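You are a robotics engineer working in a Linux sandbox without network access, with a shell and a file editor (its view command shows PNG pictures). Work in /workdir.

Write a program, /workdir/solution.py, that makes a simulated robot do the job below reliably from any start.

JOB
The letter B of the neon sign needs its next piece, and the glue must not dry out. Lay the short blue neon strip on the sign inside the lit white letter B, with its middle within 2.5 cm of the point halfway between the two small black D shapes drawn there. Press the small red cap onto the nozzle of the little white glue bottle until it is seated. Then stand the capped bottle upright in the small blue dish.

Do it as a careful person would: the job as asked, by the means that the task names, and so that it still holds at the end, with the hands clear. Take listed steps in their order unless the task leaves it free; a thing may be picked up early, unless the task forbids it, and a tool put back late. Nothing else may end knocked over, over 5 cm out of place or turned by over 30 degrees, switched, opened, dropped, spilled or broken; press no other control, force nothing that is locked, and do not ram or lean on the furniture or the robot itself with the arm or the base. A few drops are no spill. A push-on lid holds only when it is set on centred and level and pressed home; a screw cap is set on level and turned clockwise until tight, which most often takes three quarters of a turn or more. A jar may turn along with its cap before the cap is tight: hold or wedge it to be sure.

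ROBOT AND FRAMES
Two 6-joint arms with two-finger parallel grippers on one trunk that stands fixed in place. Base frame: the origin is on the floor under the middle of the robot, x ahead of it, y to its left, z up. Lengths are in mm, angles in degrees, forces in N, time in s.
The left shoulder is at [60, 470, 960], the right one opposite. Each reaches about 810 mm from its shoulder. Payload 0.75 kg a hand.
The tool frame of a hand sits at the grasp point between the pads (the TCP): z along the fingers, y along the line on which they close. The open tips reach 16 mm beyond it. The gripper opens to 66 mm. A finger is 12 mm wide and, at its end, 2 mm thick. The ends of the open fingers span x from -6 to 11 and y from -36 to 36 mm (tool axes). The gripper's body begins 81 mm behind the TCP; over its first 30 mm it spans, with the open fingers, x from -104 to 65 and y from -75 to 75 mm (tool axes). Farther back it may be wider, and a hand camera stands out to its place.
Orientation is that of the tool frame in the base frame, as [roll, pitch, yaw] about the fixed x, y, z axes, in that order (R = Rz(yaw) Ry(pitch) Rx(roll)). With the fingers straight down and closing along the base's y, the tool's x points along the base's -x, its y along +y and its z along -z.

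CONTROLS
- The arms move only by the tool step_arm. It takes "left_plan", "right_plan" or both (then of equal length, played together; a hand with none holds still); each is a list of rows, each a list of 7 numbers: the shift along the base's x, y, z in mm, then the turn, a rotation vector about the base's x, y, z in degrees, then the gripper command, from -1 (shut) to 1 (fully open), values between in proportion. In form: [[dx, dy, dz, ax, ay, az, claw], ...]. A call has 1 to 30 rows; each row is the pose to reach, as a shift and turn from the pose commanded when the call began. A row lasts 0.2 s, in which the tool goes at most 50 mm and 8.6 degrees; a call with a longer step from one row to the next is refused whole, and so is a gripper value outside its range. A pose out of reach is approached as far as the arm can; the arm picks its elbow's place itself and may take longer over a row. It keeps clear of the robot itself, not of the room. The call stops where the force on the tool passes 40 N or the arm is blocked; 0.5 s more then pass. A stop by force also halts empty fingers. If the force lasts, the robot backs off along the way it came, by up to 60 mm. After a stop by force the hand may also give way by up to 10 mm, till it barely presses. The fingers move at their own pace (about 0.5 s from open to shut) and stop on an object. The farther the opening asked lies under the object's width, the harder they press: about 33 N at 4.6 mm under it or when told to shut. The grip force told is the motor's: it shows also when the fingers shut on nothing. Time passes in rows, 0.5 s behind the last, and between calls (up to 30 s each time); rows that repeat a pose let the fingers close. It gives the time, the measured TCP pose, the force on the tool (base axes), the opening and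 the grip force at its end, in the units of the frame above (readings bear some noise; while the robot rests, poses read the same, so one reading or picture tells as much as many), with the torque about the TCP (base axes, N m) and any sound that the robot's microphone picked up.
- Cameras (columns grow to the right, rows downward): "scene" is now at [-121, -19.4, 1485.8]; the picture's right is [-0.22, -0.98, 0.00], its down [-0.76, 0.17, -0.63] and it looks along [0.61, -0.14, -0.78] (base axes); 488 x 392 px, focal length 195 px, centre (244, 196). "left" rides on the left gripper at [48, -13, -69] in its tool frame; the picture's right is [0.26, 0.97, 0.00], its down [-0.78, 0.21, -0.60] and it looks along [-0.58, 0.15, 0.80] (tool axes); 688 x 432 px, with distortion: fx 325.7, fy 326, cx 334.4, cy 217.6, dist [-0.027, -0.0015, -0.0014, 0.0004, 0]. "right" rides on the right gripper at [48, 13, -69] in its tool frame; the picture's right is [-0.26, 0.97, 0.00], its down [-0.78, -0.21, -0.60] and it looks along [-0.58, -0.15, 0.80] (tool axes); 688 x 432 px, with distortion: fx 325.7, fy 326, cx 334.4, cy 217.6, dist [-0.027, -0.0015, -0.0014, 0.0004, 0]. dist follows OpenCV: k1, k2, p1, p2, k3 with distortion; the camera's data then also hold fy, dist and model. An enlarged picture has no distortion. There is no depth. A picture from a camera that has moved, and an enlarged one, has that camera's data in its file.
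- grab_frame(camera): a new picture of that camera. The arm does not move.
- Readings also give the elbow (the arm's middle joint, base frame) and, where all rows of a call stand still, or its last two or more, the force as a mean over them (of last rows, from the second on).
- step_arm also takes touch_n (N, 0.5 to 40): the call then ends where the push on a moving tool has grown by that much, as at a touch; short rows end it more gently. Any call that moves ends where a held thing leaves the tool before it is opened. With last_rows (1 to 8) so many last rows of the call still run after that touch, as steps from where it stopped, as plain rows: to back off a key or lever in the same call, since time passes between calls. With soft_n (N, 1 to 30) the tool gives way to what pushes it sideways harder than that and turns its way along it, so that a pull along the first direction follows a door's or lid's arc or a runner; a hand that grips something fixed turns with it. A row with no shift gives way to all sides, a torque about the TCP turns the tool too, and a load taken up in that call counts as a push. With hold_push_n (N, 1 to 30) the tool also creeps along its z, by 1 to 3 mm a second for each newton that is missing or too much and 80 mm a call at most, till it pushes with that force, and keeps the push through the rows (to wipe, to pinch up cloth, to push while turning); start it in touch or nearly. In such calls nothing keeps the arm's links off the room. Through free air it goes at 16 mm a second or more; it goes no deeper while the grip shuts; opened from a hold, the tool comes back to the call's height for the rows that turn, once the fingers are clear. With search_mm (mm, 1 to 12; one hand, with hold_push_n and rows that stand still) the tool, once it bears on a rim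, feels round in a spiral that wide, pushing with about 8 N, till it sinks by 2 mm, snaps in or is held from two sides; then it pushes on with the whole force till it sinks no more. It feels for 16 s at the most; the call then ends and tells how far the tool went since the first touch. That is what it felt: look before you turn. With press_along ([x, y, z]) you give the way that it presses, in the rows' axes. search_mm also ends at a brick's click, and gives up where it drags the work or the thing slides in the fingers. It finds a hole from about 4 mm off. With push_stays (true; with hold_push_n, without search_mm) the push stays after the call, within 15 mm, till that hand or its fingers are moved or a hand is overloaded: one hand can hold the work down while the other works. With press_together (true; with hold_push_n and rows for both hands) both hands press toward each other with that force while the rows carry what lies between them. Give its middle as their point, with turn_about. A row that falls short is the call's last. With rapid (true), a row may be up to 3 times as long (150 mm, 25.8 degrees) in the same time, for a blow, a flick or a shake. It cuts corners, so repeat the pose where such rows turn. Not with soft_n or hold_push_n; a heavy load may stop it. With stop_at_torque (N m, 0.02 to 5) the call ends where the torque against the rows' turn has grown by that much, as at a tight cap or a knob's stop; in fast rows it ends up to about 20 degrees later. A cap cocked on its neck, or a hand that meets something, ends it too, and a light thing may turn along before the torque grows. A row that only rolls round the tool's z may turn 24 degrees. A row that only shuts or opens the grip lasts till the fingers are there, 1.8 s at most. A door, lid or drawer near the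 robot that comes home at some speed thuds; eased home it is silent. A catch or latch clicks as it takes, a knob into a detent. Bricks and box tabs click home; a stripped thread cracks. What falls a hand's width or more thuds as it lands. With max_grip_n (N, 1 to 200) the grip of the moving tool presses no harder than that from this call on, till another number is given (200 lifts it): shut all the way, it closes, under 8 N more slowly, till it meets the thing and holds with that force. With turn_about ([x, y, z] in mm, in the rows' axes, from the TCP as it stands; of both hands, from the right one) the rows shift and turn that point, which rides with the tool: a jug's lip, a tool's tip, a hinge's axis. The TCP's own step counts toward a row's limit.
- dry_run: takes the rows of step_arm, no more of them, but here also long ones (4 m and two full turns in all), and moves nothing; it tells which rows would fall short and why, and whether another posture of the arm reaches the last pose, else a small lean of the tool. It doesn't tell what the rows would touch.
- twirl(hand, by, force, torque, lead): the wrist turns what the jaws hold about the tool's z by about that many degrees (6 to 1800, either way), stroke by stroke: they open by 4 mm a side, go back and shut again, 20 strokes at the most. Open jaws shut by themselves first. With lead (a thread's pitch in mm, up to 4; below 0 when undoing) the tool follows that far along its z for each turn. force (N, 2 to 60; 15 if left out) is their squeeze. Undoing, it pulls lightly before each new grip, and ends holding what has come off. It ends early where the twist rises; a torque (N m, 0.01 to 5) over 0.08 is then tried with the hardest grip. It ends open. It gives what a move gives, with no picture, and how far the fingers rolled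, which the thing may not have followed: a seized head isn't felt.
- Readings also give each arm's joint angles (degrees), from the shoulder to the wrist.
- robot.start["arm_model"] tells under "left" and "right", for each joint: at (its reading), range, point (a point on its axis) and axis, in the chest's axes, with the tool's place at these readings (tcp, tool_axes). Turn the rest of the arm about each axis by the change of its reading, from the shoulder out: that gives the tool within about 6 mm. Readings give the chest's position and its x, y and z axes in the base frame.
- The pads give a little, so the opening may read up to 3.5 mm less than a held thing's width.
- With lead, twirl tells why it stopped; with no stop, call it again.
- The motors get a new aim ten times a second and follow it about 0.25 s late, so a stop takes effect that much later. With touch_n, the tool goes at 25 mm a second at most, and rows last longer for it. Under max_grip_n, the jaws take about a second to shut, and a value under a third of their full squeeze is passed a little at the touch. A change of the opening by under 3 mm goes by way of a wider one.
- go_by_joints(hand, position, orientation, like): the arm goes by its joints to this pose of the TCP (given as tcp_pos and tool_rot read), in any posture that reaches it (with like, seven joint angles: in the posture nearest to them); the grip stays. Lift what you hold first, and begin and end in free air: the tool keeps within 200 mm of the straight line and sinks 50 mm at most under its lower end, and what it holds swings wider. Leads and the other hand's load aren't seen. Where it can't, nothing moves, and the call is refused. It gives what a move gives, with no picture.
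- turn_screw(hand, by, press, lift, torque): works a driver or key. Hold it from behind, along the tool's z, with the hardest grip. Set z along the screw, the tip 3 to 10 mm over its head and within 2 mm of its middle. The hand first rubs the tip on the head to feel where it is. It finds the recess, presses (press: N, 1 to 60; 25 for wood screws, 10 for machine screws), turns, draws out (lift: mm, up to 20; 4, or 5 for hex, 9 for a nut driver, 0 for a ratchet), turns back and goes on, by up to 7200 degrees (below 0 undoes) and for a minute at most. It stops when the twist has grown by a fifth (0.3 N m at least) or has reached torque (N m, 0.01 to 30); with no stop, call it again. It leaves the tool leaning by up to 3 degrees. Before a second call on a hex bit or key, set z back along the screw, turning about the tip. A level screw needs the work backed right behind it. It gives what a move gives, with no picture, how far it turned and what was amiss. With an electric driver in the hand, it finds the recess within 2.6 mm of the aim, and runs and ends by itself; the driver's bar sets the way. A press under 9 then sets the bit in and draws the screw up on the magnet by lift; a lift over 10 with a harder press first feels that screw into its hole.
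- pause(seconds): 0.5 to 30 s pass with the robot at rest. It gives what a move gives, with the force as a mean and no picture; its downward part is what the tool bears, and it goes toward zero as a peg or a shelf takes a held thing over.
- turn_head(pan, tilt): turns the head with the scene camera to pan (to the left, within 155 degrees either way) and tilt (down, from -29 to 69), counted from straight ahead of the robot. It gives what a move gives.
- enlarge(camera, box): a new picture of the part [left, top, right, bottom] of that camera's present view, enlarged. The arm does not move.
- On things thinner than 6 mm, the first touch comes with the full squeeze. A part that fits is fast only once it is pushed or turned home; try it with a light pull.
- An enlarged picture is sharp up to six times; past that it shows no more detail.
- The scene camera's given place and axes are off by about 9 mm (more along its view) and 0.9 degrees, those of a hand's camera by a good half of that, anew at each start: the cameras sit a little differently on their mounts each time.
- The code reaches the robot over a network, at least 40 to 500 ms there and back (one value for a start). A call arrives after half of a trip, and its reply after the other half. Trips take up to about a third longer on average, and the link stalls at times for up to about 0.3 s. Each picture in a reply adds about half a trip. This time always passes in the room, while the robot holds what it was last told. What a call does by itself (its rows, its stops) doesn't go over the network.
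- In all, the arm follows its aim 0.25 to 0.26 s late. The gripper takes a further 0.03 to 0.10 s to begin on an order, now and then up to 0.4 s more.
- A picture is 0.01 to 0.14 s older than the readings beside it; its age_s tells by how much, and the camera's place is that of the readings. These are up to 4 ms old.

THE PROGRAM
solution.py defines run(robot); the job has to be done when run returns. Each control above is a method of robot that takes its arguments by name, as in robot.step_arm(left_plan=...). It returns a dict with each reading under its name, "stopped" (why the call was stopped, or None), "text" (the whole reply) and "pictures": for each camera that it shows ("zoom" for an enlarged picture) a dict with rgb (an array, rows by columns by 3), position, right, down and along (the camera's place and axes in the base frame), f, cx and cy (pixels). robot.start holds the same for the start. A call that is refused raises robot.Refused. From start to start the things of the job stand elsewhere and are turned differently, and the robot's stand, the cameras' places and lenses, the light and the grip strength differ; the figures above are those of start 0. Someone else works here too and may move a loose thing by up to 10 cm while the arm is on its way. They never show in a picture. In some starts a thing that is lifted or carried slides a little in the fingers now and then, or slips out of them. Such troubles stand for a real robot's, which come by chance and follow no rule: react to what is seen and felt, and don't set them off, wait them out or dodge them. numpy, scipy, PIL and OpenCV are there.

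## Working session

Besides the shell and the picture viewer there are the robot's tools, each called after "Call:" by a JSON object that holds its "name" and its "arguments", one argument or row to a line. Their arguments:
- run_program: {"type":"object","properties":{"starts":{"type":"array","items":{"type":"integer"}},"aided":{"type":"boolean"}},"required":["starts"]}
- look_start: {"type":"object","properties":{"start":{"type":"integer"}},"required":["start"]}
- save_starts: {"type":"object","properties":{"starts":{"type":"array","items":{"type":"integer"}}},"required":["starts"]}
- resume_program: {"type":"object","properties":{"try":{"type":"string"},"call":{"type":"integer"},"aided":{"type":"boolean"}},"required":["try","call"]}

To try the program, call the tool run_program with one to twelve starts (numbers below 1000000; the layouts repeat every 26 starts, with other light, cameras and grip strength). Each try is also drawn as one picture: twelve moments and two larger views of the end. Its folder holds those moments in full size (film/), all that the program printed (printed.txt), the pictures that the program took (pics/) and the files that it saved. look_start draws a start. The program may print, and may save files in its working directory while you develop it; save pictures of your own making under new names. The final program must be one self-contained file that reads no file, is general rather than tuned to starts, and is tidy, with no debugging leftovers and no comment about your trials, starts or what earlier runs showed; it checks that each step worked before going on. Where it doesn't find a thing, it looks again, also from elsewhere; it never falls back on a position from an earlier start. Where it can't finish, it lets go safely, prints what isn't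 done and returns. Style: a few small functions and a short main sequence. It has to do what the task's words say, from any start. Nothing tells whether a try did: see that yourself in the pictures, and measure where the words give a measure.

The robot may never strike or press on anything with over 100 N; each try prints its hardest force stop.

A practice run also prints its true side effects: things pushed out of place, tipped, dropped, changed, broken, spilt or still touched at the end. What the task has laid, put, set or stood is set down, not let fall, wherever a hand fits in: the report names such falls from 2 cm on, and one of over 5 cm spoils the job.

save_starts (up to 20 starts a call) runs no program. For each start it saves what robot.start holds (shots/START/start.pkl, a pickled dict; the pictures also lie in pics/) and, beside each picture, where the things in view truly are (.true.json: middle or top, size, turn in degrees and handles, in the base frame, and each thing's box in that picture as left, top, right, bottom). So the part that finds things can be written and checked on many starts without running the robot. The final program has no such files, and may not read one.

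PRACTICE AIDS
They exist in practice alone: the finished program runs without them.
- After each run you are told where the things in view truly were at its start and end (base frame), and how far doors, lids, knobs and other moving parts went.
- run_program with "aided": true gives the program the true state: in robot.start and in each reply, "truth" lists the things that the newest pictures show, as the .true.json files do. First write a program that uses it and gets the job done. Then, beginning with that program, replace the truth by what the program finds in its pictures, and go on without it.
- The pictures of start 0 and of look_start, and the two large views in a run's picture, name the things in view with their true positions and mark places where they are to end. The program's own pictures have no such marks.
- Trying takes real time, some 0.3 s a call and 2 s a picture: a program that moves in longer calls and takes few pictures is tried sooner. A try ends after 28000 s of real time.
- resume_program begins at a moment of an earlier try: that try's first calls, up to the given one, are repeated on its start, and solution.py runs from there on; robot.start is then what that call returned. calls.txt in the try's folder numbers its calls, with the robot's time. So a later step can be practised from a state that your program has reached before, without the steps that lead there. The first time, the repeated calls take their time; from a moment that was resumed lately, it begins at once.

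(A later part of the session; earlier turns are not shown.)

```bash
cd /workdir && cat src/f_shop.py src/g_job.py
```

```text
# ---------------------------------------------------------------- handling

class Shop:
    """The two arms and what is known of the things on the bench.

    `goals` is always a function that gives the poses at which a thing may end, each with a cost;
    they may depend on a `target` thing.
    """

    def __init__(self, robot):
        self.arms = [Arm(robot, side) for side in ("left", "right")]
        self.things = known_things()
        self.strip, self.cap, self.bottle, self.dish, _ = self.things
        self.letter = None
        self.spots = []             # places where the bench is bare
        self.surveys = 0
        self.busy = None            # the arm that is over the bench
        self.origin = None          # where its load was taken from

    def posts(self, *apart):
        apart += tuple(arm.load for arm in self.arms)
        return [thing.post() for thing in self.things if not thing.lost and thing not in apart]

    def travel(self, arm, goal):
        """Go to a pose in free air, over whatever is in the way."""
        if self.busy is not arm:
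            self.park()
        self.busy, start = arm, arm.pose()
        lowest = np.clip(max(start[2, 3], goal[2, 3]), BENCH + 40, BENCH + 115)
        for level in np.arange(lowest, BENCH + 250, 15):
            first, last = (arm.drawn_in(shifted(end, max(0, level - end[2, 3]) * UP)) for end in (start, goal))
            path = [arm.forward(angles) for angles in np.linspace(arm.joints_for(first), arm.joints_for(last), 20)]
            if room_for(all_balls(arm), np.array(path), self.posts(), BENCH + 15).min() > 12:
                break
        if first[2, 3] > start[2, 3] + 8:
            arm.glide(first)
        arm.swing(last, pace=24 if arm.load is None else 10)
        if last[2, 3] > goal[2, 3] + 3:
            arm.glide(arm.drawn_in(goal))

    def park(self):
        if self.busy is not None:
            self.travel(self.busy, rest_pose(self.busy))
            self.busy = None

    def arm_for(self, thing):
        """The arm that is best placed to look at a thing."""
        return min(self.arms, key=lambda arm: np.linalg.norm(arm.shoulder - thing.middle())
                   - 60 * (arm is self.busy) - 300 * (arm.load is not None))

    def survey(self):
        """Pictures of the whole bench from both hands, from other places each time."""
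        views = []
        for arm in self.arms:
            for pose in survey_poses(arm, self.surveys):
                self.travel(arm, pose)
                views.append(arm.look())
        self.surveys += 1
        return views

    def look_near(self, thing):
        """Pictures of the bench around a thing's last place."""
        arm, middle, views = self.arm_for(thing), thing.middle(), []
        for nearer, side in ((0, -1), (0, 1), (90, 1), (90, -1)):
            point = middle - nearer * unit((middle - arm.shoulder) * [1, 1, 0])
            self.travel(arm, viewpoint(arm, point, side, 170, self.posts()))
            views.append(arm.look())
        return views

    def search(self, thing):
        """Find a thing that is lost: around its last place, then all over the bench."""
        views = []
        for wide in (thing.pose is None, True, True):
            if not thing.lost:
                return
            views += self.survey() if wide else self.look_near(thing)
            if thing.find(views):
                self.measure(thing, self.arm_for(thing))
        if thing.lost:
            raise Trouble(f"the {thing.name} cannot be found")

    def measure(self, thing, arm):
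        """Look closely at a thing from two sides; it is lost if it is not there."""
        views = []
        for side in (-1, 1):
            self.travel(arm, viewpoint(arm, thing.middle(), side, 65 + max(thing.radius, thing.height / 2), self.posts()))
            views.append(arm.look(thing.points()))
        pose = thing.fit(views, thing.pose)
        DEBUG('measure', thing.name, arm.side, pose[:3, 3], 'shift', gap(thing.pose, pose), thing.likeness(views, pose), TRUE(thing, pose))
        thing.lost = thing.likeness(views, pose).mean() < max(thing.least, 0.25)
        if not thing.lost:
            thing.pose, thing.views = pose, views

    def locate(self, thing, arm):
        """Measure a thing, or search for it and begin the step again if it has gone elsewhere."""
        self.measure(thing, arm)
        if thing.lost:
            self.search(thing)
            raise Setback(f"the {thing.name} does not stay where it was seen")

    def verify(self, test, *things):
        """Whether a test holds, first for where the things are taken to be, then after a close look."""
        if any(thing.lost for thing in things) or not test():
            return False
        for thing in things:
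            self.locate(thing, self.arm_for(thing))
        return test()

    def confirm(self, thing, arm):
        """A last look from where the hand is; tell whether the thing is still in place."""
        view = arm.look(thing.points())
        pose = thing.fit([*thing.views, view], thing.pose)
        here, elsewhere = (thing.likeness([view], each)[0] for each in (pose, thing.fit([view], pose, ON_BENCH[:2])))
        DEBUG('confirm', thing.name, 'shift', gap(thing.pose, pose)[:3], here, elsewhere, TRUE(thing, pose))
        if here < max(thing.least / 2, elsewhere - 0.15) or np.linalg.norm(gap(thing.pose, pose)[:3]) > 5:
            return False
        thing.pose = pose if thing is self.strip or not thing.stands() else pose_of(pose[:3, 3], thing.pose[:3, :3])
        return True

    def plan(self, arms, thing, goals, target, tries=200):
        under = [each for each in [target] if each and np.linalg.norm((each.middle() - thing.middle())[:2]) < each.radius]
        return best_grasp(arms, thing, goals(), self.posts(thing, *under), self.posts(thing, target), tries)

    def places(self, thing, pose):
        """Where there is room for a thing that rests as in the pose: there or at a bare spot, turned any way."""
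        middle = carried(pose, UP * thing.height / 2) * [1, 1, 0]
        centred = shifted(pose, (BENCH - pose[2, 3]) * UP * (pose[2, 2] > 0.8) - middle)
        reach = np.linalg.norm(carried(centred, thing.shape())[:, :2], axis=1).max() + 10
        spots = [spot for spot in self.spots
                 if all(np.linalg.norm(spot[:2] - post[:2]) > post[2] + reach for post in self.posts(thing))]
        return [(shifted(spun(yaw), spot) @ centred, np.linalg.norm(spot - middle) / 100)
                for spot in (middle, *spots) for yaw in range(0, 360, 30)]

    def stopovers(self, thing, goals, target):
        """Places from which a thing could be moved to its goals."""
        present, stopovers = thing.pose, []
        for place, cost in self.places(thing, present):
            thing.pose = place
            move = self.plan(self.arms, thing, goals, target, tries=15)
            stopovers.append((place, cost + move.cost if move else np.inf))
        thing.pose = present
        return stopovers

    def fetch(self, thing, goals, target=None):
        """Pick a thing up for its goals, by way of a stopover if no one grasp will do."""
        for each in filter(None, (target, thing)):
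            self.search(each)
        if not self.plan(self.arms, thing, goals, target):
            stopovers = self.stopovers(thing, goals, target)
            self.put_down(self.take(thing, lambda: stopovers, None), lambda: stopovers)
        return self.take(thing, goals, target)

    def take(self, thing, goals, target):
        move = self.plan(self.arms, thing, goals, target)
        if move:
            for each in filter(None, (target, thing)):
                self.locate(each, move.arm)
            move = self.plan([move.arm], thing, goals, target)
        if not move:
            raise Setback(f"there is no way to move the {thing.name}")
        arm, grasp = move.arm, move.grasp
        arm.opening = thing.width + 2 * PLAY
        self.travel(arm, shifted(thing.pose @ move.twist @ grasp, (20 + np.ptp(thing.points()[:, 2]) / 2) * UP))
        if not self.confirm(thing, arm):
            raise Setback(f"the {thing.name} does not stay where it was seen")
        self.origin = thing.pose @ move.twist
        if arm.sink(self.origin @ grasp) > 8:
            raise Setback(f"the fingers are stopped above the {thing.name}")
        DEBUG('down', gap(self.origin @ grasp, arm.pose()))
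        arm.grip(0, max_grip_n=thing.squeeze)
        DEBUG('gripped', gap(self.origin @ grasp, arm.pose()), arm.reading('width'), arm.reading('grip_force'))
        if not -3.5 < arm.reading("width") - thing.width < 7:
            arm.grip(thing.width + 2 * PLAY)
            raise Setback(f"the fingers missed the {thing.name}")
        arm.load, arm.held = thing, np.linalg.inv(arm.pose()) @ self.origin
        arm.held[1, 3] -= carried(arm.held, grasp[:3, 3])[1]        # the closing fingers centre it
        return arm

    def check_load(self, arm):
        """See whether the load has slid in the fingers."""
        thing, view = arm.load, arm.look(arm.load.points())
        axes = view.tool[:3, :3]
        slides = np.array([[*axes[:, 0], 0, 0, 0], [*axes[:, 2], 0, 0, 0], [0, 0, 0, *axes[:, 1] * 2]])
        before = view.tool @ arm.held
        after = thing.fit([view], before, slides, doubt=1e-3)
        DEBUG('in hand', thing.name, gap(arm.held, np.linalg.inv(view.tool) @ after), thing.likeness([view], before), thing.likeness([view], after), TRUE(thing, before), TRUE(thing, after))
        if thing.likeness([view], after)[0] > max(thing.least, thing.likeness([view], before)[0] + 0.08):
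            arm.held = np.linalg.inv(view.tool) @ after

    def bring_over(self, arm, goals, target, height):
        """Carry the load to some height over a goal; gives the tool pose that puts it on the goal."""
        def tool_pose():
            grasp = np.linalg.inv(arm.held)
            cost, goal = best_goal(arm, arm.load, grasp, goals(), self.posts(target))
            if not np.isfinite(cost) or target and not target.stands():
                raise Setback(f"the {arm.load.name} cannot be brought to its place")
            return goal @ grasp

        for _ in range(3):
            self.travel(arm, shifted(tool_pose(), height * UP))
            if target is None or self.confirm(target, arm):
                if arm.load is not self.strip:
                    self.check_load(arm)
                return tool_pose()
            self.measure(target, arm)
            self.search(target)
        raise Setback(f"the {target.name} does not stay where it was seen")

    def put_down(self, arm, goals, target=None):
        pose = shifted(self.bring_over(arm, goals, target, 30), -2 * UP)
        if arm.sink(pose) > 12:
            raise Setback(f"the {arm.load.name} is stopped above its place")
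        DEBUG('set', gap(pose, arm.pose()))
        arm.release()

    def put_back(self):
        """Set down what is held, where it came from or as near as there is room."""
        for arm in self.arms:
            if arm.load is not None:
                grasp = np.linalg.inv(arm.held)
                pose = best_goal(arm, arm.load, grasp, self.places(arm.load, self.origin), self.posts())[1] @ grasp
                self.travel(arm, shifted(pose, 30 * UP))
                arm.sink(pose)
                arm.release()


# ---------------------------------------------------------------- the job
# A step is run again and again until it returns True, which it does once it has seen that it is done.

def look_around(shop):
    """Calibrate the arms and find everything."""
    for arm in shop.arms:
        arm.swing(rest_pose(arm))
    views = shop.survey()
    calibrate(shop.arms, views)
    for arm in shop.arms:
        arm.tint = tint_of([view for view in views if view.arm is arm])
    for thing in shop.things:
        thing.find(views)
    shop.letter = find_letter(views)
    homes = [thing.middle() * [1, 1, 0] for thing in (shop.cap, shop.bottle, shop.dish) if not thing.lost]
    shop.spots = [(a + b) / 2 for a, b in itertools.combinations_with_replacement(homes, 2)]
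    DEBUG('found', [(t.name, None if t.pose is None else t.pose[:3, 3]) for t in shop.things], shop.letter)
    return True


def lay_strip(shop):
    strip = shop.strip
    if shop.letter is None:
        shop.letter = find_letter(shop.survey())
        raise Setback("the letter B cannot be found")

    def goals():
        return [(shop.letter @ spun(yaw), 6 * np.sin(np.radians(yaw)) ** 2) for yaw in range(0, 360, 5)]

    def laid():
        miss = strip.pose[:3, 3] - shop.letter[:3, 3]
        DEBUG('strip miss', miss)
        return np.linalg.norm(miss[:2]) < 13 and miss[2] < 8

    return shop.verify(laid, strip) or shop.put_down(shop.fetch(strip, goals), goals)


def press_home(arm, pose):
    """Lower the cap over the nozzle and press until it snaps; tell whether it went on."""
    arm.heard = ""
    if arm.come_down(pose, (41, 34, 27, 19, 12, 6)):
        DEBUG('on nozzle', gap(pose, arm.pose()))
        arm.glide(pose, pace=2, free=False)
        for _ in range(7):
            DEBUG('press', gap(pose, arm.pose()), arm.reading('ft_force'), arm.heard)
            if "snap" in arm.heard or arm.pose()[2, 3] < pose[2, 3] - 6 or not arm.push_down(pose, 3):
                break
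    return "snap" in arm.heard or -6 < arm.pose()[2, 3] - pose[2, 3] < 10


def cap_bottle(shop):
    cap, bottle = shop.cap, shop.bottle
    shop.search(bottle)
    if not bottle.stands():
        places = shop.places(bottle, pose_of([*bottle.middle()[:2], BENCH], np.eye(3)))
        return shop.put_down(shop.fetch(bottle, lambda: places), lambda: places)

    def goals():
        return any_way_round(shifted(bottle.pose, SEATED * UP))

    arm = shop.fetch(cap, goals, bottle)
    if not press_home(arm, shop.bring_over(arm, goals, bottle, 52)):
        arm.ease()
        raise Setback("the cap missed the nozzle")
    arm.release()
    shop.measure(cap, arm)
    miss = cap.pose[:3, 3] - bottle.pose[:3, 3] - SEATED * UP
    DEBUG('cap miss', miss, arm.heard)
    if "snap" not in arm.heard and (cap.lost or np.linalg.norm(miss[:2]) > 12 or abs(miss[2]) > 2):
        raise Setback("the cap is not seated")
    shop.things.remove(cap)
    bottle.parts = bottle_parts(CAP_SHAPE + SEATED * UP, RED)
    bottle.pose, bottle.lost = shifted(bottle.pose, miss * [1, 1, 0]), cap.lost
    shop.search(bottle)
    return True


def stand_bottle(shop):
    bottle, dish = shop.bottle, shop.dish
    if shop.cap in shop.things:
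        raise Trouble("the bottle has no cap on")

    def goals():
        return any_way_round(pose_of(dish.pose[:3, 3] + 4 * UP, np.eye(3)))

    def stood():
        miss = carried(np.linalg.inv(dish.pose), bottle.pose[:3, 3])
        DEBUG('bottle miss', miss)
        return bottle.stands() and np.all(np.abs(miss) < [20, 12, 10])

    return shop.verify(stood, bottle, dish) or shop.put_down(shop.fetch(bottle, goals, dish), goals, dish)


def clear_hands(shop):
    shop.park()
    return True


def persist(step, shop, robot):
    """Run a step until it is done; gives what kept it from being done, or None."""
    reason = "it does not hold"
    for _ in range(10):
        try:
            shop.put_back()
            if step(shop):
                return None
        except Setback as setback:
            DEBUG('SETBACK', setback)
            reason = setback
        except (Trouble, robot.Refused) as trouble:
            DEBUG('TROUBLE', trouble)
            return trouble
    return reason


def run(robot):
    shop = Shop(robot)
    troubles = {look_around: persist(look_around, shop, robot)}
    for step in (lay_strip, cap_bottle, stand_bottle, lay_strip):       # the strip is checked again at the end
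        troubles[step] = troubles[look_around] or persist(step, shop, robot)
    troubles[clear_hands] = persist(clear_hands, shop, robot)
    for step, trouble in troubles.items():
        if trouble:
            print(f"Not done: {step.__name__.replace('_', ' ')}: {trouble}")
```

```bash
cd /workdir && cat src/c_cal.py src/d_see.py
```

```text
# ---------------------------------------------------------------- calibration

# x, y toward the arm's own side, z, heading toward the other side, pitch, roll
SURVEY = [(250, 190, 1070, 10, 0, 0), (290, 60, 1060, -10, 5, 10), (330, 230, 1025, 55, 10, 0),
          (400, 160, 1015, 70, 0, -12), (440, 190, 1030, 10, -5, 18), (490, 100, 1020, 30, 25, 0),
          (410, 40, 1020, 0, 18, 22), (330, 70, 1010, -30, 12, 15), (370, -10, 1040, 50, 25, 0),
          (280, 100, 1040, 80, 0, -12)]
ERROR_SPREAD = np.array([0.6, 0.5, 0.5, 2.5, 2, 2, 4, 4, 4, 0.35, 0.35, 0.35])


def rest_pose(arm):
    return pose_of([235, arm.sign * 310, 1090], leaning(-arm.sign * 20))


def survey_poses(arm, variant):
    aside = 18 * np.sin(2 * variant)
    return [pose_of([x, arm.sign * (y + aside), z + abs(aside)], leaning(aside - arm.sign * heading, pitch, -arm.sign * roll))
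            for x, y, z, heading, pitch, roll in SURVEY]


def features(views):
    """Rays and descriptors of the image features of one camera, its fingers left out."""
    greys = [cv2.cvtColor(view.rgb, cv2.COLOR_RGB2GRAY) for view in views]
    brightest = np.percentile(greys, 85, axis=0)
    free = cv2.erode(np.uint8(brightest > 0.35 * np.percentile(brightest, 90)), np.ones((11, 11)))
    for view, grey in zip(views, greys):
        keys, codes = cv2.SIFT_create(1200, contrastThreshold=0.012).detectAndCompute(grey, free)
        yield view.local_rays([key.pt for key in keys]), np.sqrt(codes / codes.sum(1, keepdims=True))


def matched_rays(first, second):
    likeness = first[1] @ second[1].T
    rows, best = np.arange(len(likeness)), likeness.argmax(1)
    mutual, top = likeness.argmax(0)[best] == rows, likeness[rows, best]
    likeness[rows, best] = 0
    keep = mutual & (1 - top < 0.64 * (1 - likeness.max(1)))
    a, b = first[0][keep], second[0][best[keep]]
    if len(a) >= 15:
        _, agree = cv2.findEssentialMat(a[:, :2] / a[:, 2:], b[:, :2] / b[:, 2:], np.eye(3),
                                        cv2.USAC_MAGSAC, 0.999, 0.0037)
        if agree is not None and agree.sum() >= 12:
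            return a[agree.ravel() > 0], b[agree.ravel() > 0]
    return a[:0], b[:0]


def calibrate(arms, views):
    """Fit joint offsets and camera mounts so that rays to the same feature meet."""
    views = [[view for view in views if view.arm is arm] for arm in arms]
    found = [feature for own in views for feature in features(own)]
    views = sum(views, [])
    pairs = list(itertools.combinations(range(len(views)), 2))
    matches = [matched_rays(found[i], found[j]) for i, j in pairs]
    first, second = np.repeat(pairs, [len(a) for a, _ in matches], axis=0).T
    rays_a, rays_b = map(np.vstack, zip(*matches))

    def misses(scaled):
        for arm, errors in zip(arms, scaled.reshape(-1, 12)):
            arm.errors = errors * ERROR_SPREAD
        for view in views:
            view.place()
        poses = np.array([view.pose for view in views])
        a = np.einsum("nij,nj->ni", poses[first, :3, :3], rays_a)
        b = np.einsum("nij,nj->ni", poses[second, :3, :3], rays_b)
        base = poses[first, :3, 3] - poses[second, :3, 3]
        across_a, across_b = np.cross(base, a), np.cross(base, b)
        return views[0].f * (across_a * b).sum(1) / np.sqrt((across_a ** 2 + across_b ** 2).sum(1))

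    def cost(scaled, width):
        miss = misses(scaled)
        return np.r_[np.sign(miss) * width * np.sqrt(np.log1p((miss / width) ** 2)), scaled * max(width, 1)]

    scaled = np.zeros(12 * len(arms))
    for width in (20, 5, 1.5, 0.6):
        scaled = least_squares(cost, scaled, args=(width,), max_nfev=12).x
    if np.sum(np.abs(misses(scaled)) < 1) < 300:
        raise Setback("the hand cameras could not be calibrated")


# ---------------------------------------------------------------- finding things

AREA = np.array([[240.0, -400.0], [760.0, 480.0]])      # the part of the bench that is searched
CELL = 1.5
ON_BENCH = np.eye(6)[[0, 1, 2, 5]]                      # the ways in which a resting thing may be off

# A colour is the dimmest level at which it can be told, then half planes (a, b, c) in which
# a log(R/G) + b log(B/G) + c > 0.
RED = (20, (10, 0, -2.8), (6, 12, -0.95))
TAN = (45, (20, -20, -2.6), (-20, -20, 1.2))
LAVENDER = (55, (40, 40, -1.8), (0, -20, 4.5), (30, 0, 1.8), (-30, 0, 3.6))
PALE_BLUE = (55, (-12, 12, -2.6), (-20, 0, -1.4))
DEEP_BLUE = (20, (-10, 10, -3.2), (-20, 0, -2.0))


def tint_of(views):
    """The colour cast of a camera, from the grey parts of its pictures."""
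    pixels = np.vstack([view.rgb[::4, ::4].reshape(-1, 3) for view in views]).astype(np.float32)
    level = pixels.mean(1)
    grey = (level > 70) & (pixels.max(1) < 240) & (np.ptp(pixels, axis=1) < 0.3 * level)
    return np.median(pixels[grey] / level[grey, None], axis=0)


def evidence(view, colours):
    """Per pixel, from -1 to 1, whether it has one of the colours; black ones (the fingers) tell nothing."""
    if colours not in view.maps:
        rgb = cv2.GaussianBlur(view.rgb / view.arm.tint, (0, 0), min(1.6, view.f / 450))
        logs, level, scores = np.log(rgb + 8), rgb.max(2), []
        reddish, bluish = logs[..., 0] - logs[..., 1], logs[..., 2] - logs[..., 1]
        for dimmest, *planes in colours:
            score = np.clip(np.min([a * reddish + b * bluish + c for a, b, c in planes], axis=0), -1, 1)
            scores.append(score * np.clip(np.where(score > 0, (level - dimmest) / 15, (level - 50) / 30), 0, 1))
        view.maps[colours] = np.max(scores, axis=0)
    return view.maps[colours]


def from_above(views, pictures, height):
    """One-channel pictures laid on a level plane over the bench, zero where they do not show it."""
    x, y = np.meshgrid(*(np.arange(low, high, CELL) for low, high in AREA.T))
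    plane = np.dstack([x, y, np.full_like(x, BENCH + height)])
    return np.array([cv2.remap(picture, view.pixels(plane).astype(np.float32), None, cv2.INTER_LINEAR)
                     for view, picture in zip(views, pictures)])


def patches(mask, lengths, widths):
    """Poses on the bench, x along their length, of the patches of a top view that have the given size."""
    for outline in cv2.findContours(np.uint8(mask), cv2.RETR_LIST, cv2.CHAIN_APPROX_NONE)[0]:
        middle, sides, angle = cv2.minAreaRect(outline)
        width, length = np.sort(sides) * CELL + CELL
        if (cv2.contourArea(outline, oriented=True) <= 0
                and lengths[0] <= length <= lengths[1] and widths[0] <= width <= widths[1]):
            yield pose_of([*(AREA[0] + CELL * np.array(middle)), BENCH], turn([0, 0, angle + 90 * (sides[0] < sides[1])]))


def cover(view, points, colours):
    """Sum of the evidence inside the outline of some points, and its area, in which unseen parts count little."""
    outline = cv2.convexHull(np.clip(view.pixels(points), -2000, 3000).astype(np.float32))
    left, top, width, height = cv2.boundingRect(outline)
    corner = np.maximum([left, top], 0)
    window = evidence(view, colours)[corner[1]:max(top + height + 1, 0), corner[0]:max(left + width + 1, 0)]
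    area = cv2.contourArea(outline) / 4 + 1
    if not window.size:
        return 0.0, area
    inside = cv2.fillConvexPoly(np.zeros(window.shape, np.uint8), np.int32(16 * (outline - corner)), 1, shift=4)
    seen = cv2.countNonZero(inside)
    return (cv2.mean(window, inside)[0] - 0.1) * seen, area + 0.75 * seen


def lathe(*rings):
    angles = np.linspace(0, 2 * np.pi, 20, endpoint=False)
    return np.array([[radius * np.cos(angle), radius * np.sin(angle), z] for radius, z in rings for angle in angles])


def on_its_side(middle, radius, tilt):
    """The two ways in which a round thing lies along x; `middle` is a height on its axis."""
    rotations = [turn([0, 0, yaw]) @ turn([0, tilt, 0]) for yaw in (0, 180)]
    return [pose_of(radius * UP - middle * rotation[:, 2], rotation) for rotation in rotations]


@dataclass(eq=False)
class Thing:
    """A rigid thing; its origin is the middle of its base."""

    name: str
    parts: list                 # the points and the colours of each convex part
    radius: float
    height: float
    levels: tuple               # the heights at which a top view is searched for its first part,
    lengths: tuple              # and the size of its patch there
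    widths: tuple
    least: float                # the likeness that counts as a find
    rests: tuple = (np.eye(4),)
    width: float = 0.0          # between the fingers
    squeeze: float = 0.0        # N
    grasps: object = None       # gives the ways to hold it
    pose: np.ndarray = None     # where it was last seen or felt
    lost: bool = True           # whether it has to be searched for
    views: tuple = ()           # the close views that its pose comes from

    def shape(self):
        return np.vstack([points for points, _ in self.parts])

    def points(self):
        return carried(self.pose, self.shape())

    def middle(self):
        return carried(self.pose, UP * self.height / 2)

    def stands(self):
        return self.pose[2, 2] > 0.8

    def post(self):
        """An upright cylinder around it: x, y, radius and top."""
        radius, height = (self.radius, self.height) if self.stands() else (self.height / 2 + 5, 2 * self.radius)
        return [*self.middle()[:2], radius, self.middle()[2] + height / 2]

    def covers(self, views, pose):
        return np.array([[cover(view, carried(pose, points), colours) for points, colours in self.parts]
                         for view in views])

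    def likeness(self, views, pose):
        """From -1 to 1 for each view: how well its worst part stands out there from what lies around it."""
        contrasts = []
        for points, colours in self.parts:
            wider = points + 3 * unit((points - points.mean(0)) / np.ptp(points, axis=0) ** 2)
            inner, outer = (np.array([cover(view, carried(pose, shape), colours) for view in views]).T
                            for shape in (points, wider))
            inside, around = inner[0] / inner[1], (outer[0] - inner[0]) / (outer[1] - inner[1] + 1)
            contrasts.append(np.minimum(inside, (inside - around) / 2 + 0.2))
        return np.min(contrasts, axis=0)

    def fit(self, views, pose, freedoms=ON_BENCH, within=0.1, doubt=1e-5):
        """The pose near the given one at which the thing's outlines best cover its colours."""
        areas = self.covers(views, pose)[..., 1]

        def cost(steps):
            return -np.mean(self.covers(views, advanced(pose, steps @ freedoms))[..., 0] / areas) + doubt * steps @ steps

        steps = np.zeros(len(freedoms))
        for size in (5, 1.5) if within < 0.5 else (5,):
            simplex = steps + size * np.eye(len(steps) + 1, len(steps), -1)
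            steps = minimize(cost, steps, method="Nelder-Mead",
                             options=dict(initial_simplex=simplex, xatol=within, fatol=1, maxfev=250)).x
        return advanced(pose, steps @ freedoms)

    def guesses(self, views):
        """Patches of the thing's colour and size on which the views agree, each with the views that show it."""
        size = int(0.7 * self.widths[0] / CELL) | 1
        disc = cv2.getStructuringElement(cv2.MORPH_ELLIPSE, (size, size))
        found = []
        for level in self.levels:
            seen = from_above(views, [evidence(view, self.parts[0][1][:1]) for view in views], level)
            for agreement in (0.1, 0.45, 0.75):
                mask = np.uint8(seen.sum(0) > agreement * np.abs(seen).sum(0) + 0.5)
                for patch in patches(cv2.morphologyEx(mask, cv2.MORPH_OPEN, disc), self.lengths, self.widths):
                    if all(np.linalg.norm(patch[:3, 3] - other) > 8 for other in found):
                        found.append(patch[:3, 3])
                        column, row = np.maximum(np.int32((patch[:2, 3] - AREA[0]) / CELL) - 6, 0)
                        shown = np.abs(seen[:, row:row + 13, column:column + 13]).mean((1, 2)) > 0.4
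                        near = sorted(itertools.compress(views, shown), key=lambda view: np.linalg.norm(gap(view.pose, patch)[:3]))
                        yield shifted(patch, (level - self.levels[0]) * UP), near[:6]

    def find(self, views):
        """Look for the thing all over the bench, rather near its last place; tell whether it was found."""
        best, last = 0.0, self.pose
        for patch, near in self.guesses(views):
            for rest in self.rests if len(near) > 1 else ():
                pose = self.fit(near, patch @ rest, within=0.7)
                score = np.percentile(self.likeness(near, pose), 60) - 0.02 * abs(pose[2, 3] - BENCH - rest[2, 3])
                if last is None:
                    score -= 0.3 * (pose[2, 2] < 0.8)
                else:
                    score -= 0.002 * max(0, np.linalg.norm(pose[:2, 3] - last[:2, 3]) - 130)
                DEBUG(self.name, patch[:2, 3], pose[:3, 3], pose[2, 2], score, len(near))
                if score > max(best, self.least):
                    best, self.pose, self.lost = score, pose, False
        return best > 0


def find_letter(views):
    """The pose halfway between the two D shapes, x along their row, or None."""
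    greys = [view.rgb.mean(2, dtype=np.float32) for view in views]
    seen = np.ma.masked_less(from_above(views, greys, 4), 48)
    grey = np.ma.median(seen, axis=0).filled(0)
    ground = cv2.morphologyEx(grey, cv2.MORPH_CLOSE, np.ones((7, 7)))
    lit = from_above(views, [view.rgb.min(2).astype(np.float32) for view in views], 12)
    lit = np.ma.median(np.ma.masked_less(lit, 48), axis=0).filled(0) > 215
    rays = np.array([np.outer(np.arange(25, 115) / CELL, turn([0, 0, angle])[:2, 0]) for angle in range(0, 360, 10)])
    best, letter = 0.6, None
    for darkness in (0.85, 0.75, 0.65):
        for first, second in itertools.combinations(patches(grey < darkness * ground, (20, 38), (9, 22)), 2):
            row, middle = second[:3, 3] - first[:3, 3], (first[:3, 3] + second[:3, 3]) / 2
            if 28 < np.linalg.norm(row) < 52 and min(abs(unit(row) @ shape[:3, 0]) for shape in (first, second)) > 0.85:
                around = np.float32((middle[:2] - AREA[0]) / CELL + rays)
                enclosed = cv2.remap(np.uint8(lit), around, None, cv2.INTER_NEAREST).max(1).mean()
                DEBUG('D', darkness, middle, np.linalg.norm(row), enclosed)
                if enclosed > best:
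                    best, letter = enclosed, pose_of(middle + 4 * UP, turn(UP * bearing(row)))
    return letter
```

```bash
cd /workdir && cat src/e_plan.py src/dev.py; for f in src/x1.py src/x2.py src/x3.py dev.sh mk.sh show.sh capt.py; do echo "#### $f"; cat $f; done; ls -t runs | head -8
```

```text
# ---------------------------------------------------------------- planning

Move = namedtuple("Move", "cost arm twist grasp goal")


def hand_balls(arm, opening):
    """Balls (x, y, z, radius) in the tool frame: those of the fingers, and those of the rest of the hand."""
    fingers = [(2.5, side * (opening / 2 + out), z, radius) for side in (-1, 1)
               for out, z, radius in ((0, 11, 5), (2, -4, 8), (5, -22, 11), (8, -42, 14), (11, -64, 17))]
    camera = [(50, y - 13 * arm.sign, -82, 24) for y in (-10, 10)]
    rail = [(0, y, -96, 22) for y in (-56, -28, 0, 28, 56)]
    rest = [(-80, 0, -116, 28), (-40, 0, -116, 25), (0, 0, -135, 38), (0, 0, -195, 42)]
    return np.array(fingers), np.array(camera + rail + rest)


def all_balls(arm):
    """The hand's balls, and points of what it holds."""
    load = [] if arm.load is None else [np.insert(carried(arm.held, arm.load.shape()[::3]), 3, 2, axis=1)]
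    return np.vstack([*hand_balls(arm, arm.opening), *load])


def room_for(balls, poses, posts, floor):
    """For each tool pose, the least gap between the balls and the floor or any post."""
    centres = np.einsum("nij,bj->nbi", poses[:, :3, :3], balls[:, :3]) + poses[:, None, :3, 3]
    gaps = [centres[..., 2] - floor]
    for x, y, radius, top in posts:
        aside = np.linalg.norm(centres[..., :2] - [x, y], axis=-1) - radius
        gaps.append(np.hypot(np.maximum(aside, 0), np.maximum(centres[..., 2] - top, 0)))
    return (np.min(gaps, axis=0) - balls[:, 3]).min(1)


def strain(arm, poses, opening, posts):
    """How awkward each tool pose is; infinite where it is out of reach or the hand has no room."""
    fingers, body = hand_balls(arm, opening)
    finger_room, room = room_for(fingers, poses, posts, BENCH - 8), room_for(body, poses, posts, BENCH + 15)
    finger_room = np.where(finger_room < 0, -1, room_for(fingers, poses, posts, 0))
    reach = arm.reach(poses)
    slack, across = arm.length - np.linalg.norm(reach, axis=1), unit(np.cross(UP, reach))
    wants = ((slack, 65, 25), (slack, 35, 8), (room, 17, 6), (finger_room, 10, 4))
    cost = (sum((np.maximum(wanted - have, 0) / scale) ** 2 for have, wanted, scale in wants) + 3 * (1 + poses[:, 2, 2])
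            + 4 * np.sum(across * poses[:, :3, 2], 1) ** 2 + 2 * (1 - np.sum(across * poses[:, :3, 1], 1)))
    return np.where((slack > 12) & (room > 3) & (finger_room > 0), cost, np.inf)


def grasp_at(point, tool_point, pitch, heading=0):
    """The tool's pose in a thing's frame, with a point of the tool on a point of the thing."""
    return pose_of(point - leaning(heading, pitch) @ tool_point, leaning(heading, pitch))


def strip_grasps(strip):
    """Ways to hold the strip: the turn that the closing fingers give it, the grasp and a cost."""
    return [(twist, grasp_at(turn(heading * UP) @ [-back, 0, 0], [8.5, 0, 16], pitch, heading), (twist / 9) ** 2 + (back / 12) ** 2)
            for twist in range(-20, 21, 5) for heading in (0, 180) for pitch in range(0, 46, 3) for back in (3, 9, 15)]


def round_grasps(thing, grasp):
    """Ways to hold a round thing; `grasp` gives the grasp for a pitch against its axis."""
    if thing.stands():
        return [(twist, grasp(pitch), 0) for twist in range(0, 360, 10) for pitch in range(0, 46, 3)]
    return [(twist, grasp(sign * pitch), 0) for twist in (0, 180) for sign in (-1, 1) for pitch in range(42, 115, 4)]


def cap_grasps(cap):
    """The pads hold only on the cap's short, straight skirt."""
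    if cap.stands():
        return round_grasps(cap, lambda pitch: grasp_at(3 * np.sin(np.radians(pitch)) * UP, [5.5, 0, 16], pitch))
    return round_grasps(cap, lambda pitch: grasp_at(4 * UP, [2.5, 0, 11], pitch))


def bottle_grasps(bottle):
    return round_grasps(bottle, lambda pitch: grasp_at(27 * UP, [2.5, 0, 6], pitch))


def any_way_round(pose):
    """Goals for a round thing, each with its cost."""
    return [(pose @ spun(yaw), 0) for yaw in range(0, 360, 10)]


def best_goal(arm, thing, grasp, goals, posts):
    """The cost and the pose of the goal at which a grasp is the least strain."""
    poses, costs = map(np.array, zip(*goals))
    costs = costs + strain(arm, poses @ grasp, thing.width + PLAY, posts)
    return costs.min(), poses[costs.argmin()]


def best_grasp(arms, thing, goals, pick_posts, place_posts, tries):
    """The move that brings a thing to one of its goals with the least strain, or None."""
    grasps, moves = [(spun(twist), grasp, cost) for twist, grasp, cost in thing.grasps(thing)], []
    picks = np.array([thing.pose @ twist @ grasp for twist, grasp, _ in grasps])
    for arm in arms:
        costs = strain(arm, picks, thing.width + 2 * PLAY, pick_posts) + [cost for _, _, cost in grasps]
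        for i in np.argsort(costs)[:min(tries, np.isfinite(costs).sum())]:
            cost, goal = best_goal(arm, thing, grasps[i][1], goals, place_posts)
            moves.append(Move(costs[i] + cost, arm, *grasps[i][:2], goal))
    for move in sorted(moves, key=lambda move: move.cost):
        ends = (thing.pose @ move.twist @ move.grasp, move.goal @ move.grasp)
        if np.isfinite(move.cost) and all(move.arm.solve(end) is not None for end in ends):
            DEBUG('move' if tries > 50 else 'D', thing.name, move.arm.side, 'cost', move.cost, 'pitch', *[np.degrees(np.arccos(-p[2, 2])) for p in ends], 'slack', *[move.arm.length - np.linalg.norm(move.arm.reach(p)) for p in ends], *[move.arm.solve(p).round() for p in ends])
            return move
    return None


def viewpoint(arm, point, side, distance, posts):
    """A tool pose from which the camera sees a point past the fingers and what they hold."""
    heading = bearing(point - arm.shoulder)
    aim, swing = ([-12, 0, 0], 15) if arm.load is None else ([5, side * 70, 0], 0)
    choices = [(leaning(heading + side * swing, pitch, side * swing), distance + more, more / 20 + abs(pitch - 25) / 8)
               for pitch in range(10, 51, 5) for more in (0, 20, 40, 70, 110)]
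    poses = np.array([pose_of(point - axes @ (aim + away * UP), axes) for axes, away, _ in choices])
    cramped = room_for(all_balls(arm), poses, posts, BENCH + 15) < 25
    costs = strain(arm, poses, OPEN, posts) + [cost for _, _, cost in choices] + 50 * cramped
    return poses[costs.argmin()] if np.isfinite(costs.min()) else arm.drawn_in(shifted(poses[-6], 30 * UP))


# ---------------------------------------------------------------- the things of the job

SEATED = 50.5                                           # height of the seated cap's rim on the bottle
CAP_SHAPE = lathe((8.6, 0), (8.6, 8), (5.5, 32.6))
BODY_SHAPE = lathe((15.5, 0), (15.5, 39), (13, 44.5))
NOZZLE_SHAPE = lathe((6.0, 55.7), (1.1, 80))


def bottle_parts(top, colour):
    """The body, which the top may hide in part, and the top."""
    return [(BODY_SHAPE, (LAVENDER, colour)), (top, (colour,))]


def known_things():
    section = [(-3.1, 6.5), (-3.1, 9), (-1.6, 11), (1.6, 11), (3.1, 9), (3.1, 6.5)]
    bow = [[[x, y - 3.3 * (x / 37) ** 2, z] for y, z in section] for x in (-37, -12, 12, 37)]
    tray = np.vstack([[x, y, 0] + lathe((7, 0), (10, 13.5)) for x in (-35, 35) for y in (-25, 25)])
    return [Thing("neon strip", [(np.vstack(bow[i:i + 2]), (PALE_BLUE,)) for i in range(3)], radius=40, height=11,
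                  levels=(13, 9, 17, 4, 22), lengths=(45, 100), widths=(3, 20), least=0.2, width=6, squeeze=15, grasps=strip_grasps,
                  rests=[shifted(spun(yaw), 4 * UP) for yaw in (0, 180)]),
            Thing("cap", [(CAP_SHAPE, (RED,))], radius=10, height=33, levels=(8, 14), lengths=(12, 55), widths=(10, 35),
                  least=0.38, width=19, squeeze=22, grasps=cap_grasps, rests=[np.eye(4), *on_its_side(16, 7.5, 98)]),
            Thing("glue bottle", bottle_parts(NOZZLE_SHAPE, TAN), radius=16, height=83, levels=(18,),
                  lengths=(20, 90), widths=(18, 60), least=0.15, width=31, squeeze=18, grasps=bottle_grasps,
                  rests=[np.eye(4), *on_its_side(25, 15.5, 90)]),
            Thing("dish", [(tray, (DEEP_BLUE,))], radius=52, height=14, levels=(10,), lengths=(60, 125), widths=(40, 100), least=0.3),
            Thing("tape roll", [(lathe((41, 0), (41, 20)), (TAN,))], radius=42, height=46, levels=(5,), lengths=(60, 150),
                  widths=(50, 110), least=0.03)]


# ======== DEV ========
import pickle, time as _time, traceback
np.set_printoptions(suppress=True, linewidth=200, precision=2)
_out = open("out.txt", "w")
LOG = []
def say(*a):
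    _out.write(" ".join(str(np.round(x, 2)) if isinstance(x, (float, np.floating)) else str(x) for x in a) + "\n"); _out.flush()
class Proxy:
    def __init__(s, robot):
        s._r = robot; s.start = robot.start; s.Refused = robot.Refused; s.T = {}; s.n = 0; s.t = 0
        s._log('start', {}, robot.start)
    def _log(s, name, kw, r):
        for t in r.get('truth', []): s.T[t['name']] = t
        s.t = r.get('time', s.t)
        r2 = dict(r)
        if r.get('pictures'):
            r2['pictures'] = {c: {**{k: v for k, v in p.items() if k != 'rgb'}, 'png': cv2.imencode('.png', p['rgb'][..., ::-1])[1]} for c, p in r['pictures'].items()}
        LOG.append((name, kw, r2))
        for k in ('left', 'right'):
            if k + '_plan' in kw and np.linalg.norm(r[k + '_ft_force']) > 33: say('   FORCE', s.n, r[k + '_ft_force'])
        if r.get('stopped'): say('   STOPPED', s.n, r['stopped'])
        for k in r:
            if 'sound' in k or 'heard' in k or 'micro' in k: say('   SOUND', s.n, k, r[k])
    def __getattr__(s, name):
        f = getattr(s._r, name)
        def call(**kw):
            r = f(**kw); s.n += 1; s._log(name, kw, r); return r
        return call
VIEWS = []
_vi = View.__init__
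def _vinit(self, picture, arm):
    _vi(self, picture, arm); self.n = len(LOG) - 1
    VIEWS.append(dict(n=self.n, side=arm.side, angles=self.angles, width=arm.reading('width'), opening=arm.opening))
View.__init__ = _vinit
ARMS = []
_ai = Arm.__init__
def _ainit(self, *a):
    _ai(self, *a); ARMS.append(self)
Arm.__init__ = _ainit
MOVES = []
_fo = Arm.follow
def _follow(self, path, free=True):
    q0 = self.angles(); res = _fo(self, path, free)
    MOVES.append(dict(n=len(LOG) - 1, side=self.side, q0=q0, path=np.array(path), q1=self.angles(), lead=self.aim - self.read_angles(), err=gap(self.forward(path[-1]), self.pose())))
    return res
Arm.follow = _follow
_main = run
def run(robot):
    global PROXY
    p = PROXY = Proxy(robot)
    try:
        _main(p)
        if p.T: report(p)
    except Exception: say(traceback.format_exc()); print(traceback.format_exc()[-600:])
    finally: pickle.dump(dict(log=LOG, views=VIEWS, moves=MOVES, errors={a.side: a.errors for a in ARMS}), open('log.pkl', 'wb'))
def resumed(robot, run, n):
    D = pickle.load(open(f'/workdir/runs/{run}/log.pkl', 'rb')); arms = []
    for s in ('left', 'right'):
        a = Arm(robot, s); a.errors = D['errors'][s]
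        m = [m for m in D['moves'] if m['side'] == s and m['n'] <= n][-1]
        a.aim = m['q1'] - a.errors[:6] + m['lead']; a.lead = m['lead']; a.opening = max(a.reading('width'), 0); arms.append(a)
    return arms
def st(arm, tag, P=None):
    say(tag, arm.robot.n, arm.pose()[:3, 3], '' if P is None else gap(P, arm.pose()), 'F', arm.reading('ft_force'), 'w', arm.reading('width'), arm.reading('grip_force'))
def DEBUG(*a):
    if a[0] in ('D',) or a[0] in NAMES and a[4] < 0: return
    say(f'{PROXY.n:3d} {PROXY.t:4.0f}s', *a)
NAMES = {'neon strip': 'blue neon piece', 'cap': 'glue cap', 'glue bottle': 'glue bottle', 'dish': 'dish for end caps', 'tape roll': 'nearly used up roll of clear tape'}
def TRUE(thing, pose):
    t = PROXY.T.get(NAMES[thing.name])
    if t is None: return ''
    c = np.array(t.get('centre') or t['top']); h = {'neon strip': 6, 'cap': 16.3, 'glue bottle': 40, 'dish': 4}[thing.name]
    return f"vs true {np.round(carried(pose, UP * h) - c, 1)} tilt {t.get('tilt')}/{np.degrees(np.arccos(min(1, pose[2, 2]))):.0f}"

def report(p):
    S = {t['name']: t for _, _, r in LOG[::-1] for t in r.get('truth', [])}
    c = lambda T, n: np.array(T[n].get('centre') or T[n]['top'])
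    goal = c(S, 'neon sign') + [-65, 323, 0]
    out = f"RESULT strip {np.round(c(p.T, NAMES['neon strip']) - goal)} tilt {p.T[NAMES['neon strip']].get('tilt')} cap {c(p.T, 'glue cap') - c(p.T, 'glue bottle')} bottle {c(p.T, 'glue bottle') - c(p.T, NAMES['dish'])}"
    say(out)
#### src/x1.py

def run(robot):
    arms = resumed(robot, '015_start8', 106); arm = arms[0]
    def show(tag):
        t = robot.T['glue cap']; b = robot.T['glue bottle']
        say(tag, arm.pose()[:3, 3], arm.reading('ft_force'), arm.reading('width'), 'cap', t['centre'], t.get('tilt'), b['centre'], b.get('tilt'), arm.heard)
    arm.opening = 0; arm.lead = np.array([.5, .7, -.3, -1.5, -.5, 1.4]); pose = arm.pose()
    arm.play([arm.aim]); show('start')
    arm.ease(); show('eased')
    arm.grip(25); show('open')
    arm.grip(0, max_grip_n=22); show('shut')
    pose = arm.pose()
    for i in range(6):
        arm.push_down(pose, 3); show('push')
        if 'snap' in arm.heard: break
    arm.ease(); arm.grip(35); show('end')
#### src/x2.py


CAP = [(8.6, 0), (8.6, 8), (5.5, 32.6)]
NOZ = [(6.0, 55.7), (1.1, 80)]
def zoom_on(arm, point, radius):
    pic = arm.robot.start['pictures'][arm.side]
    v = View(pic, arm); 
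    v.in_hand = np.linalg.inv(arm.forward(arm.zero)) @ pose_of(pic['position'], Rotation.from_matrix(np.c_[pic["right"], pic["down"], pic["along"]]).as_matrix()); v.place()
    c = v.pixels(point); r = v.f * radius / np.linalg.norm(point - v.pose[:3, 3])
    return arm.look(np.r_[c - [1.59 * r, r], c + [1.59 * r, r]].clip(0, [688, 432, 688, 432]))
def rings(prof):
    a = np.linspace(0, 2 * np.pi, 40)
    return np.vstack([np.c_[r * np.cos(a), r * np.sin(a), z + 0 * a] for r, z in prof])
def blob(m, u):
    n, l, st, ce = cv2.connectedComponentsWithStats(m.astype(np.uint8)); i = 1 + np.argmin(np.linalg.norm(ce[1:] - u, axis=1) + 1e3 * (st[1:, 4] < 200))
    return max(cv2.findContours(np.uint8(l == i), cv2.RETR_EXTERNAL, cv2.CHAIN_APPROX_NONE)[0], key=cv2.contourArea)[:, 0]
def red(v):
    f = v.rgb.astype(float); return (f[..., 0] - f[..., 1]) / (f[..., 0] + f[..., 1] + 10) > 0.25
def tan(v):
    f = cv2.GaussianBlur(v.rgb.astype(np.float32), (0, 0), 1.2); return (f[..., 0] - f[..., 2]) / (f.sum(2) + 20) > 0.085
def fit(V, fn, prof, x0):
    a = np.linspace(0, 2 * np.pi, 48, endpoint=False); D = np.c_[np.cos(a), np.sin(a)]; P = rings(prof)
    S = [(blob(fn(v), v.pixels(x0 + P.mean(0))) @ D.T).max(0) + .5 for v in V]
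    o = least_squares(lambda x: np.concatenate([(v.pixels(P + x) @ D.T).max(0) - s for v, s in zip(V, S)]), x0, loss='soft_l1')
    say('fit', o.x, np.std(o.fun)); return o.x
def heading(arm, p): return np.degrees(np.arctan2(p[1] - arm.shoulder[1], p[0] - arm.shoulder[0]))
def st(arm, tag, P=None):
    say(tag, arm.robot.n, arm.pose()[:3, 3], '' if P is None else gap(P, arm.pose()), 'F', arm.reading('ft_force'), 'w', arm.reading('width'), arm.reading('grip_force'))
def run(robot):
    arms = [Arm(robot, s) for s in ('left', 'right')]
    for a in arms: park(a)
    views = [v for a in arms for v in survey(a)]
    calibrate(arms, views)
    T = robot.T; cap = np.array(T['glue cap']['centre']) - [0, 0, 16]; bot = np.array(T['glue bottle']['centre']) - [0, 0, 40]
    L, R = arms; a = R; pitch = 26
    def look_round(obj, z, mid, rad):
        V = []
        for dh in (-22, 22):
            hd = heading(a, obj) + dh; d = turn([0, 0, hd])[:, 0]
            a.swing(pose_of(obj - 25 * d + [0, 0, z], leaning(hd, pitch))); V.append(zoom_on(a, obj + [0, 0, mid], rad))
        return V
    a.swing(pose_of([370, -60, 1020], leaning(50, pitch)))
    bot = fit(look_round(bot, 125, 68, 28), tan, NOZ, bot)
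    cap = fit(look_round(cap, 75, 16, 28), red, CAP, cap)
    Rg = leaning(heading(a, cap), pitch); G = pose_of(cap + [0, 0, 14] - 10 * Rg[:, 2], Rg)
    a.grip(36); a.swing(shifted(G, [0, 0, 45])); st(a, 'hover', shifted(G, [0, 0, 45]))
    a.glide(shifted(G, [0, 0, 15]), 6); st(a, 'down', shifted(G, [0, 0, 15])); a.glide(G, 4); st(a, 'down', G); a.settle(G); st(a, 'settled', G); a.look()
    a.grip(0, max_grip_n=20); st(a, 'shut', G); a.grip(0); st(a, 'shut', G)
    held = np.linalg.inv(a.pose()) @ pose_of(cap, np.eye(3)); held[1, 3] = 0; say('held', held[:3, 3])
    zoom_on(a, cap + [0, 0, 16], 28)
    a.glide(shifted(G, [0, 0, 92])); st(a, 'up', shifted(G, [0, 0, 92])); zoom_on(a, carried(a.pose() @ held, np.array([0, 0, 16])), 28)
    def at(z): return pose_of(bot + [0, 0, z], turn([0, 0, heading(a, bot) - heading(a, cap)])) @ np.linalg.inv(held)
    a.glide(at(100)); st(a, 'over', at(100)); a.glide(at(86), 4); st(a, 'over', at(86)); a.settle(at(86)); st(a, 'over', at(86)); zoom_on(a, bot + [0, 0, 80], 35)
    for z in (80, 73, 66, 60):
        a.glide(at(z), 2.5); st(a, z, at(z))
    zoom_on(a, bot + [0, 0, 60], 35)
    for z in (56, 52, 48, 44, 40, 36, 32, 28, 24):
        a.glide(at(z), 2.5, free=False); st(a, z, at(z)); say('    cap z', (a.pose() @ held)[:3, 3] - bot)
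        if z % 8 == 0: zoom_on(a, bot + [0, 0, 50], 35); say(T['glue cap'], T['glue bottle'])
    a.glide(at(48), 4, free=False); st(a, 'relax', at(48))
    a.glide(at(60), 3); st(a, 'pull', at(60)); zoom_on(a, bot + [0, 0, 50], 50); say(T['glue cap'], T['glue bottle'])
    say([r['text'][-200:] for n, k, r in LOG if 'click' in r.get('text', '')])
#### src/x3.py


def run(robot):
    arms = [Arm(robot, s) for s in ('left', 'right')]
    for a in arms: park(a)
    views = [v for a in arms for v in survey(a)]
    calibrate(arms, views)
    for a in arms: say(a.errors)
#### dev.sh
#!/bin/bash
cd /workdir; ./mk.sh a_geom.py b_arm.py c_cal.py d_see.py e_plan.py f_shop.py g_job.py "$@" dev.py
#### mk.sh
#!/bin/bash
# mk.sh parts... -> solution.py
cd /workdir/src; cat "$@" > ../solution.py; python3 -m py_compile ../solution.py
#### show.sh
#!/bin/bash
# show.sh run... : compact log
for r in "$@"; do echo "== $r"; grep -vE "^ *[0-9]+ +[0-9]+s (found|neon strip \[|cap \[|glue bottle \[|dish \[|tape roll \[)" /workdir/runs/$r/out.txt | sed -E 's/ +/ /g; s/\[ /[/g' | cut -c1-${W:-170}; done
#### capt.py
from off import *
import re
for run in sys.argv[1:]:
    D=pickle.load(open(f'/workdir/runs/{run}/log.pkl','rb')); txt=open(f'runs/{run}/out.txt').read()
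    m=list(re.finditer(r'(\d+) +\d+s confirm cap.*\n(?:.*\n)*? *(\d+) +\d+s gripped (\[[^\]]*\]) (\S+) (\S+)',txt))
    if not m: continue
    m=m[-1]; n=int(m.group(2)); e=int(re.findall(r'(\d+) +\d+s (?:press|on nozzle)',txt)[-1])
    side=re.findall(r'move cap (\w+)',txt)[-1]; pitch=re.findall(r'move cap.*pitch (\S+)',txt)[-1]
    row=[]
    for k in range(n-1,e+4):
        name,kw,r=D['log'][k]; t={x['name']:x for x in r.get('truth',[])}
        if 'glue cap' in t: row.append(f"{t['glue cap'].get('tilt')}"+(f"/{t['glue bottle'].get('tilt')}" if t.get('glue bottle',{}).get('tilt') else '')+('*' if 'snap' in str(r.get('heard')) else '')+('e' if name=='enlarge' else ''))
    print(run,side,'p',pitch,re.sub(r' +',' ',m.group(3)),m.group(4),m.group(5),'|',' '.join(row))
016_start8
015_start11
015_start9
015_start8
015_start7
015_start10
015_start6
014_start0
```

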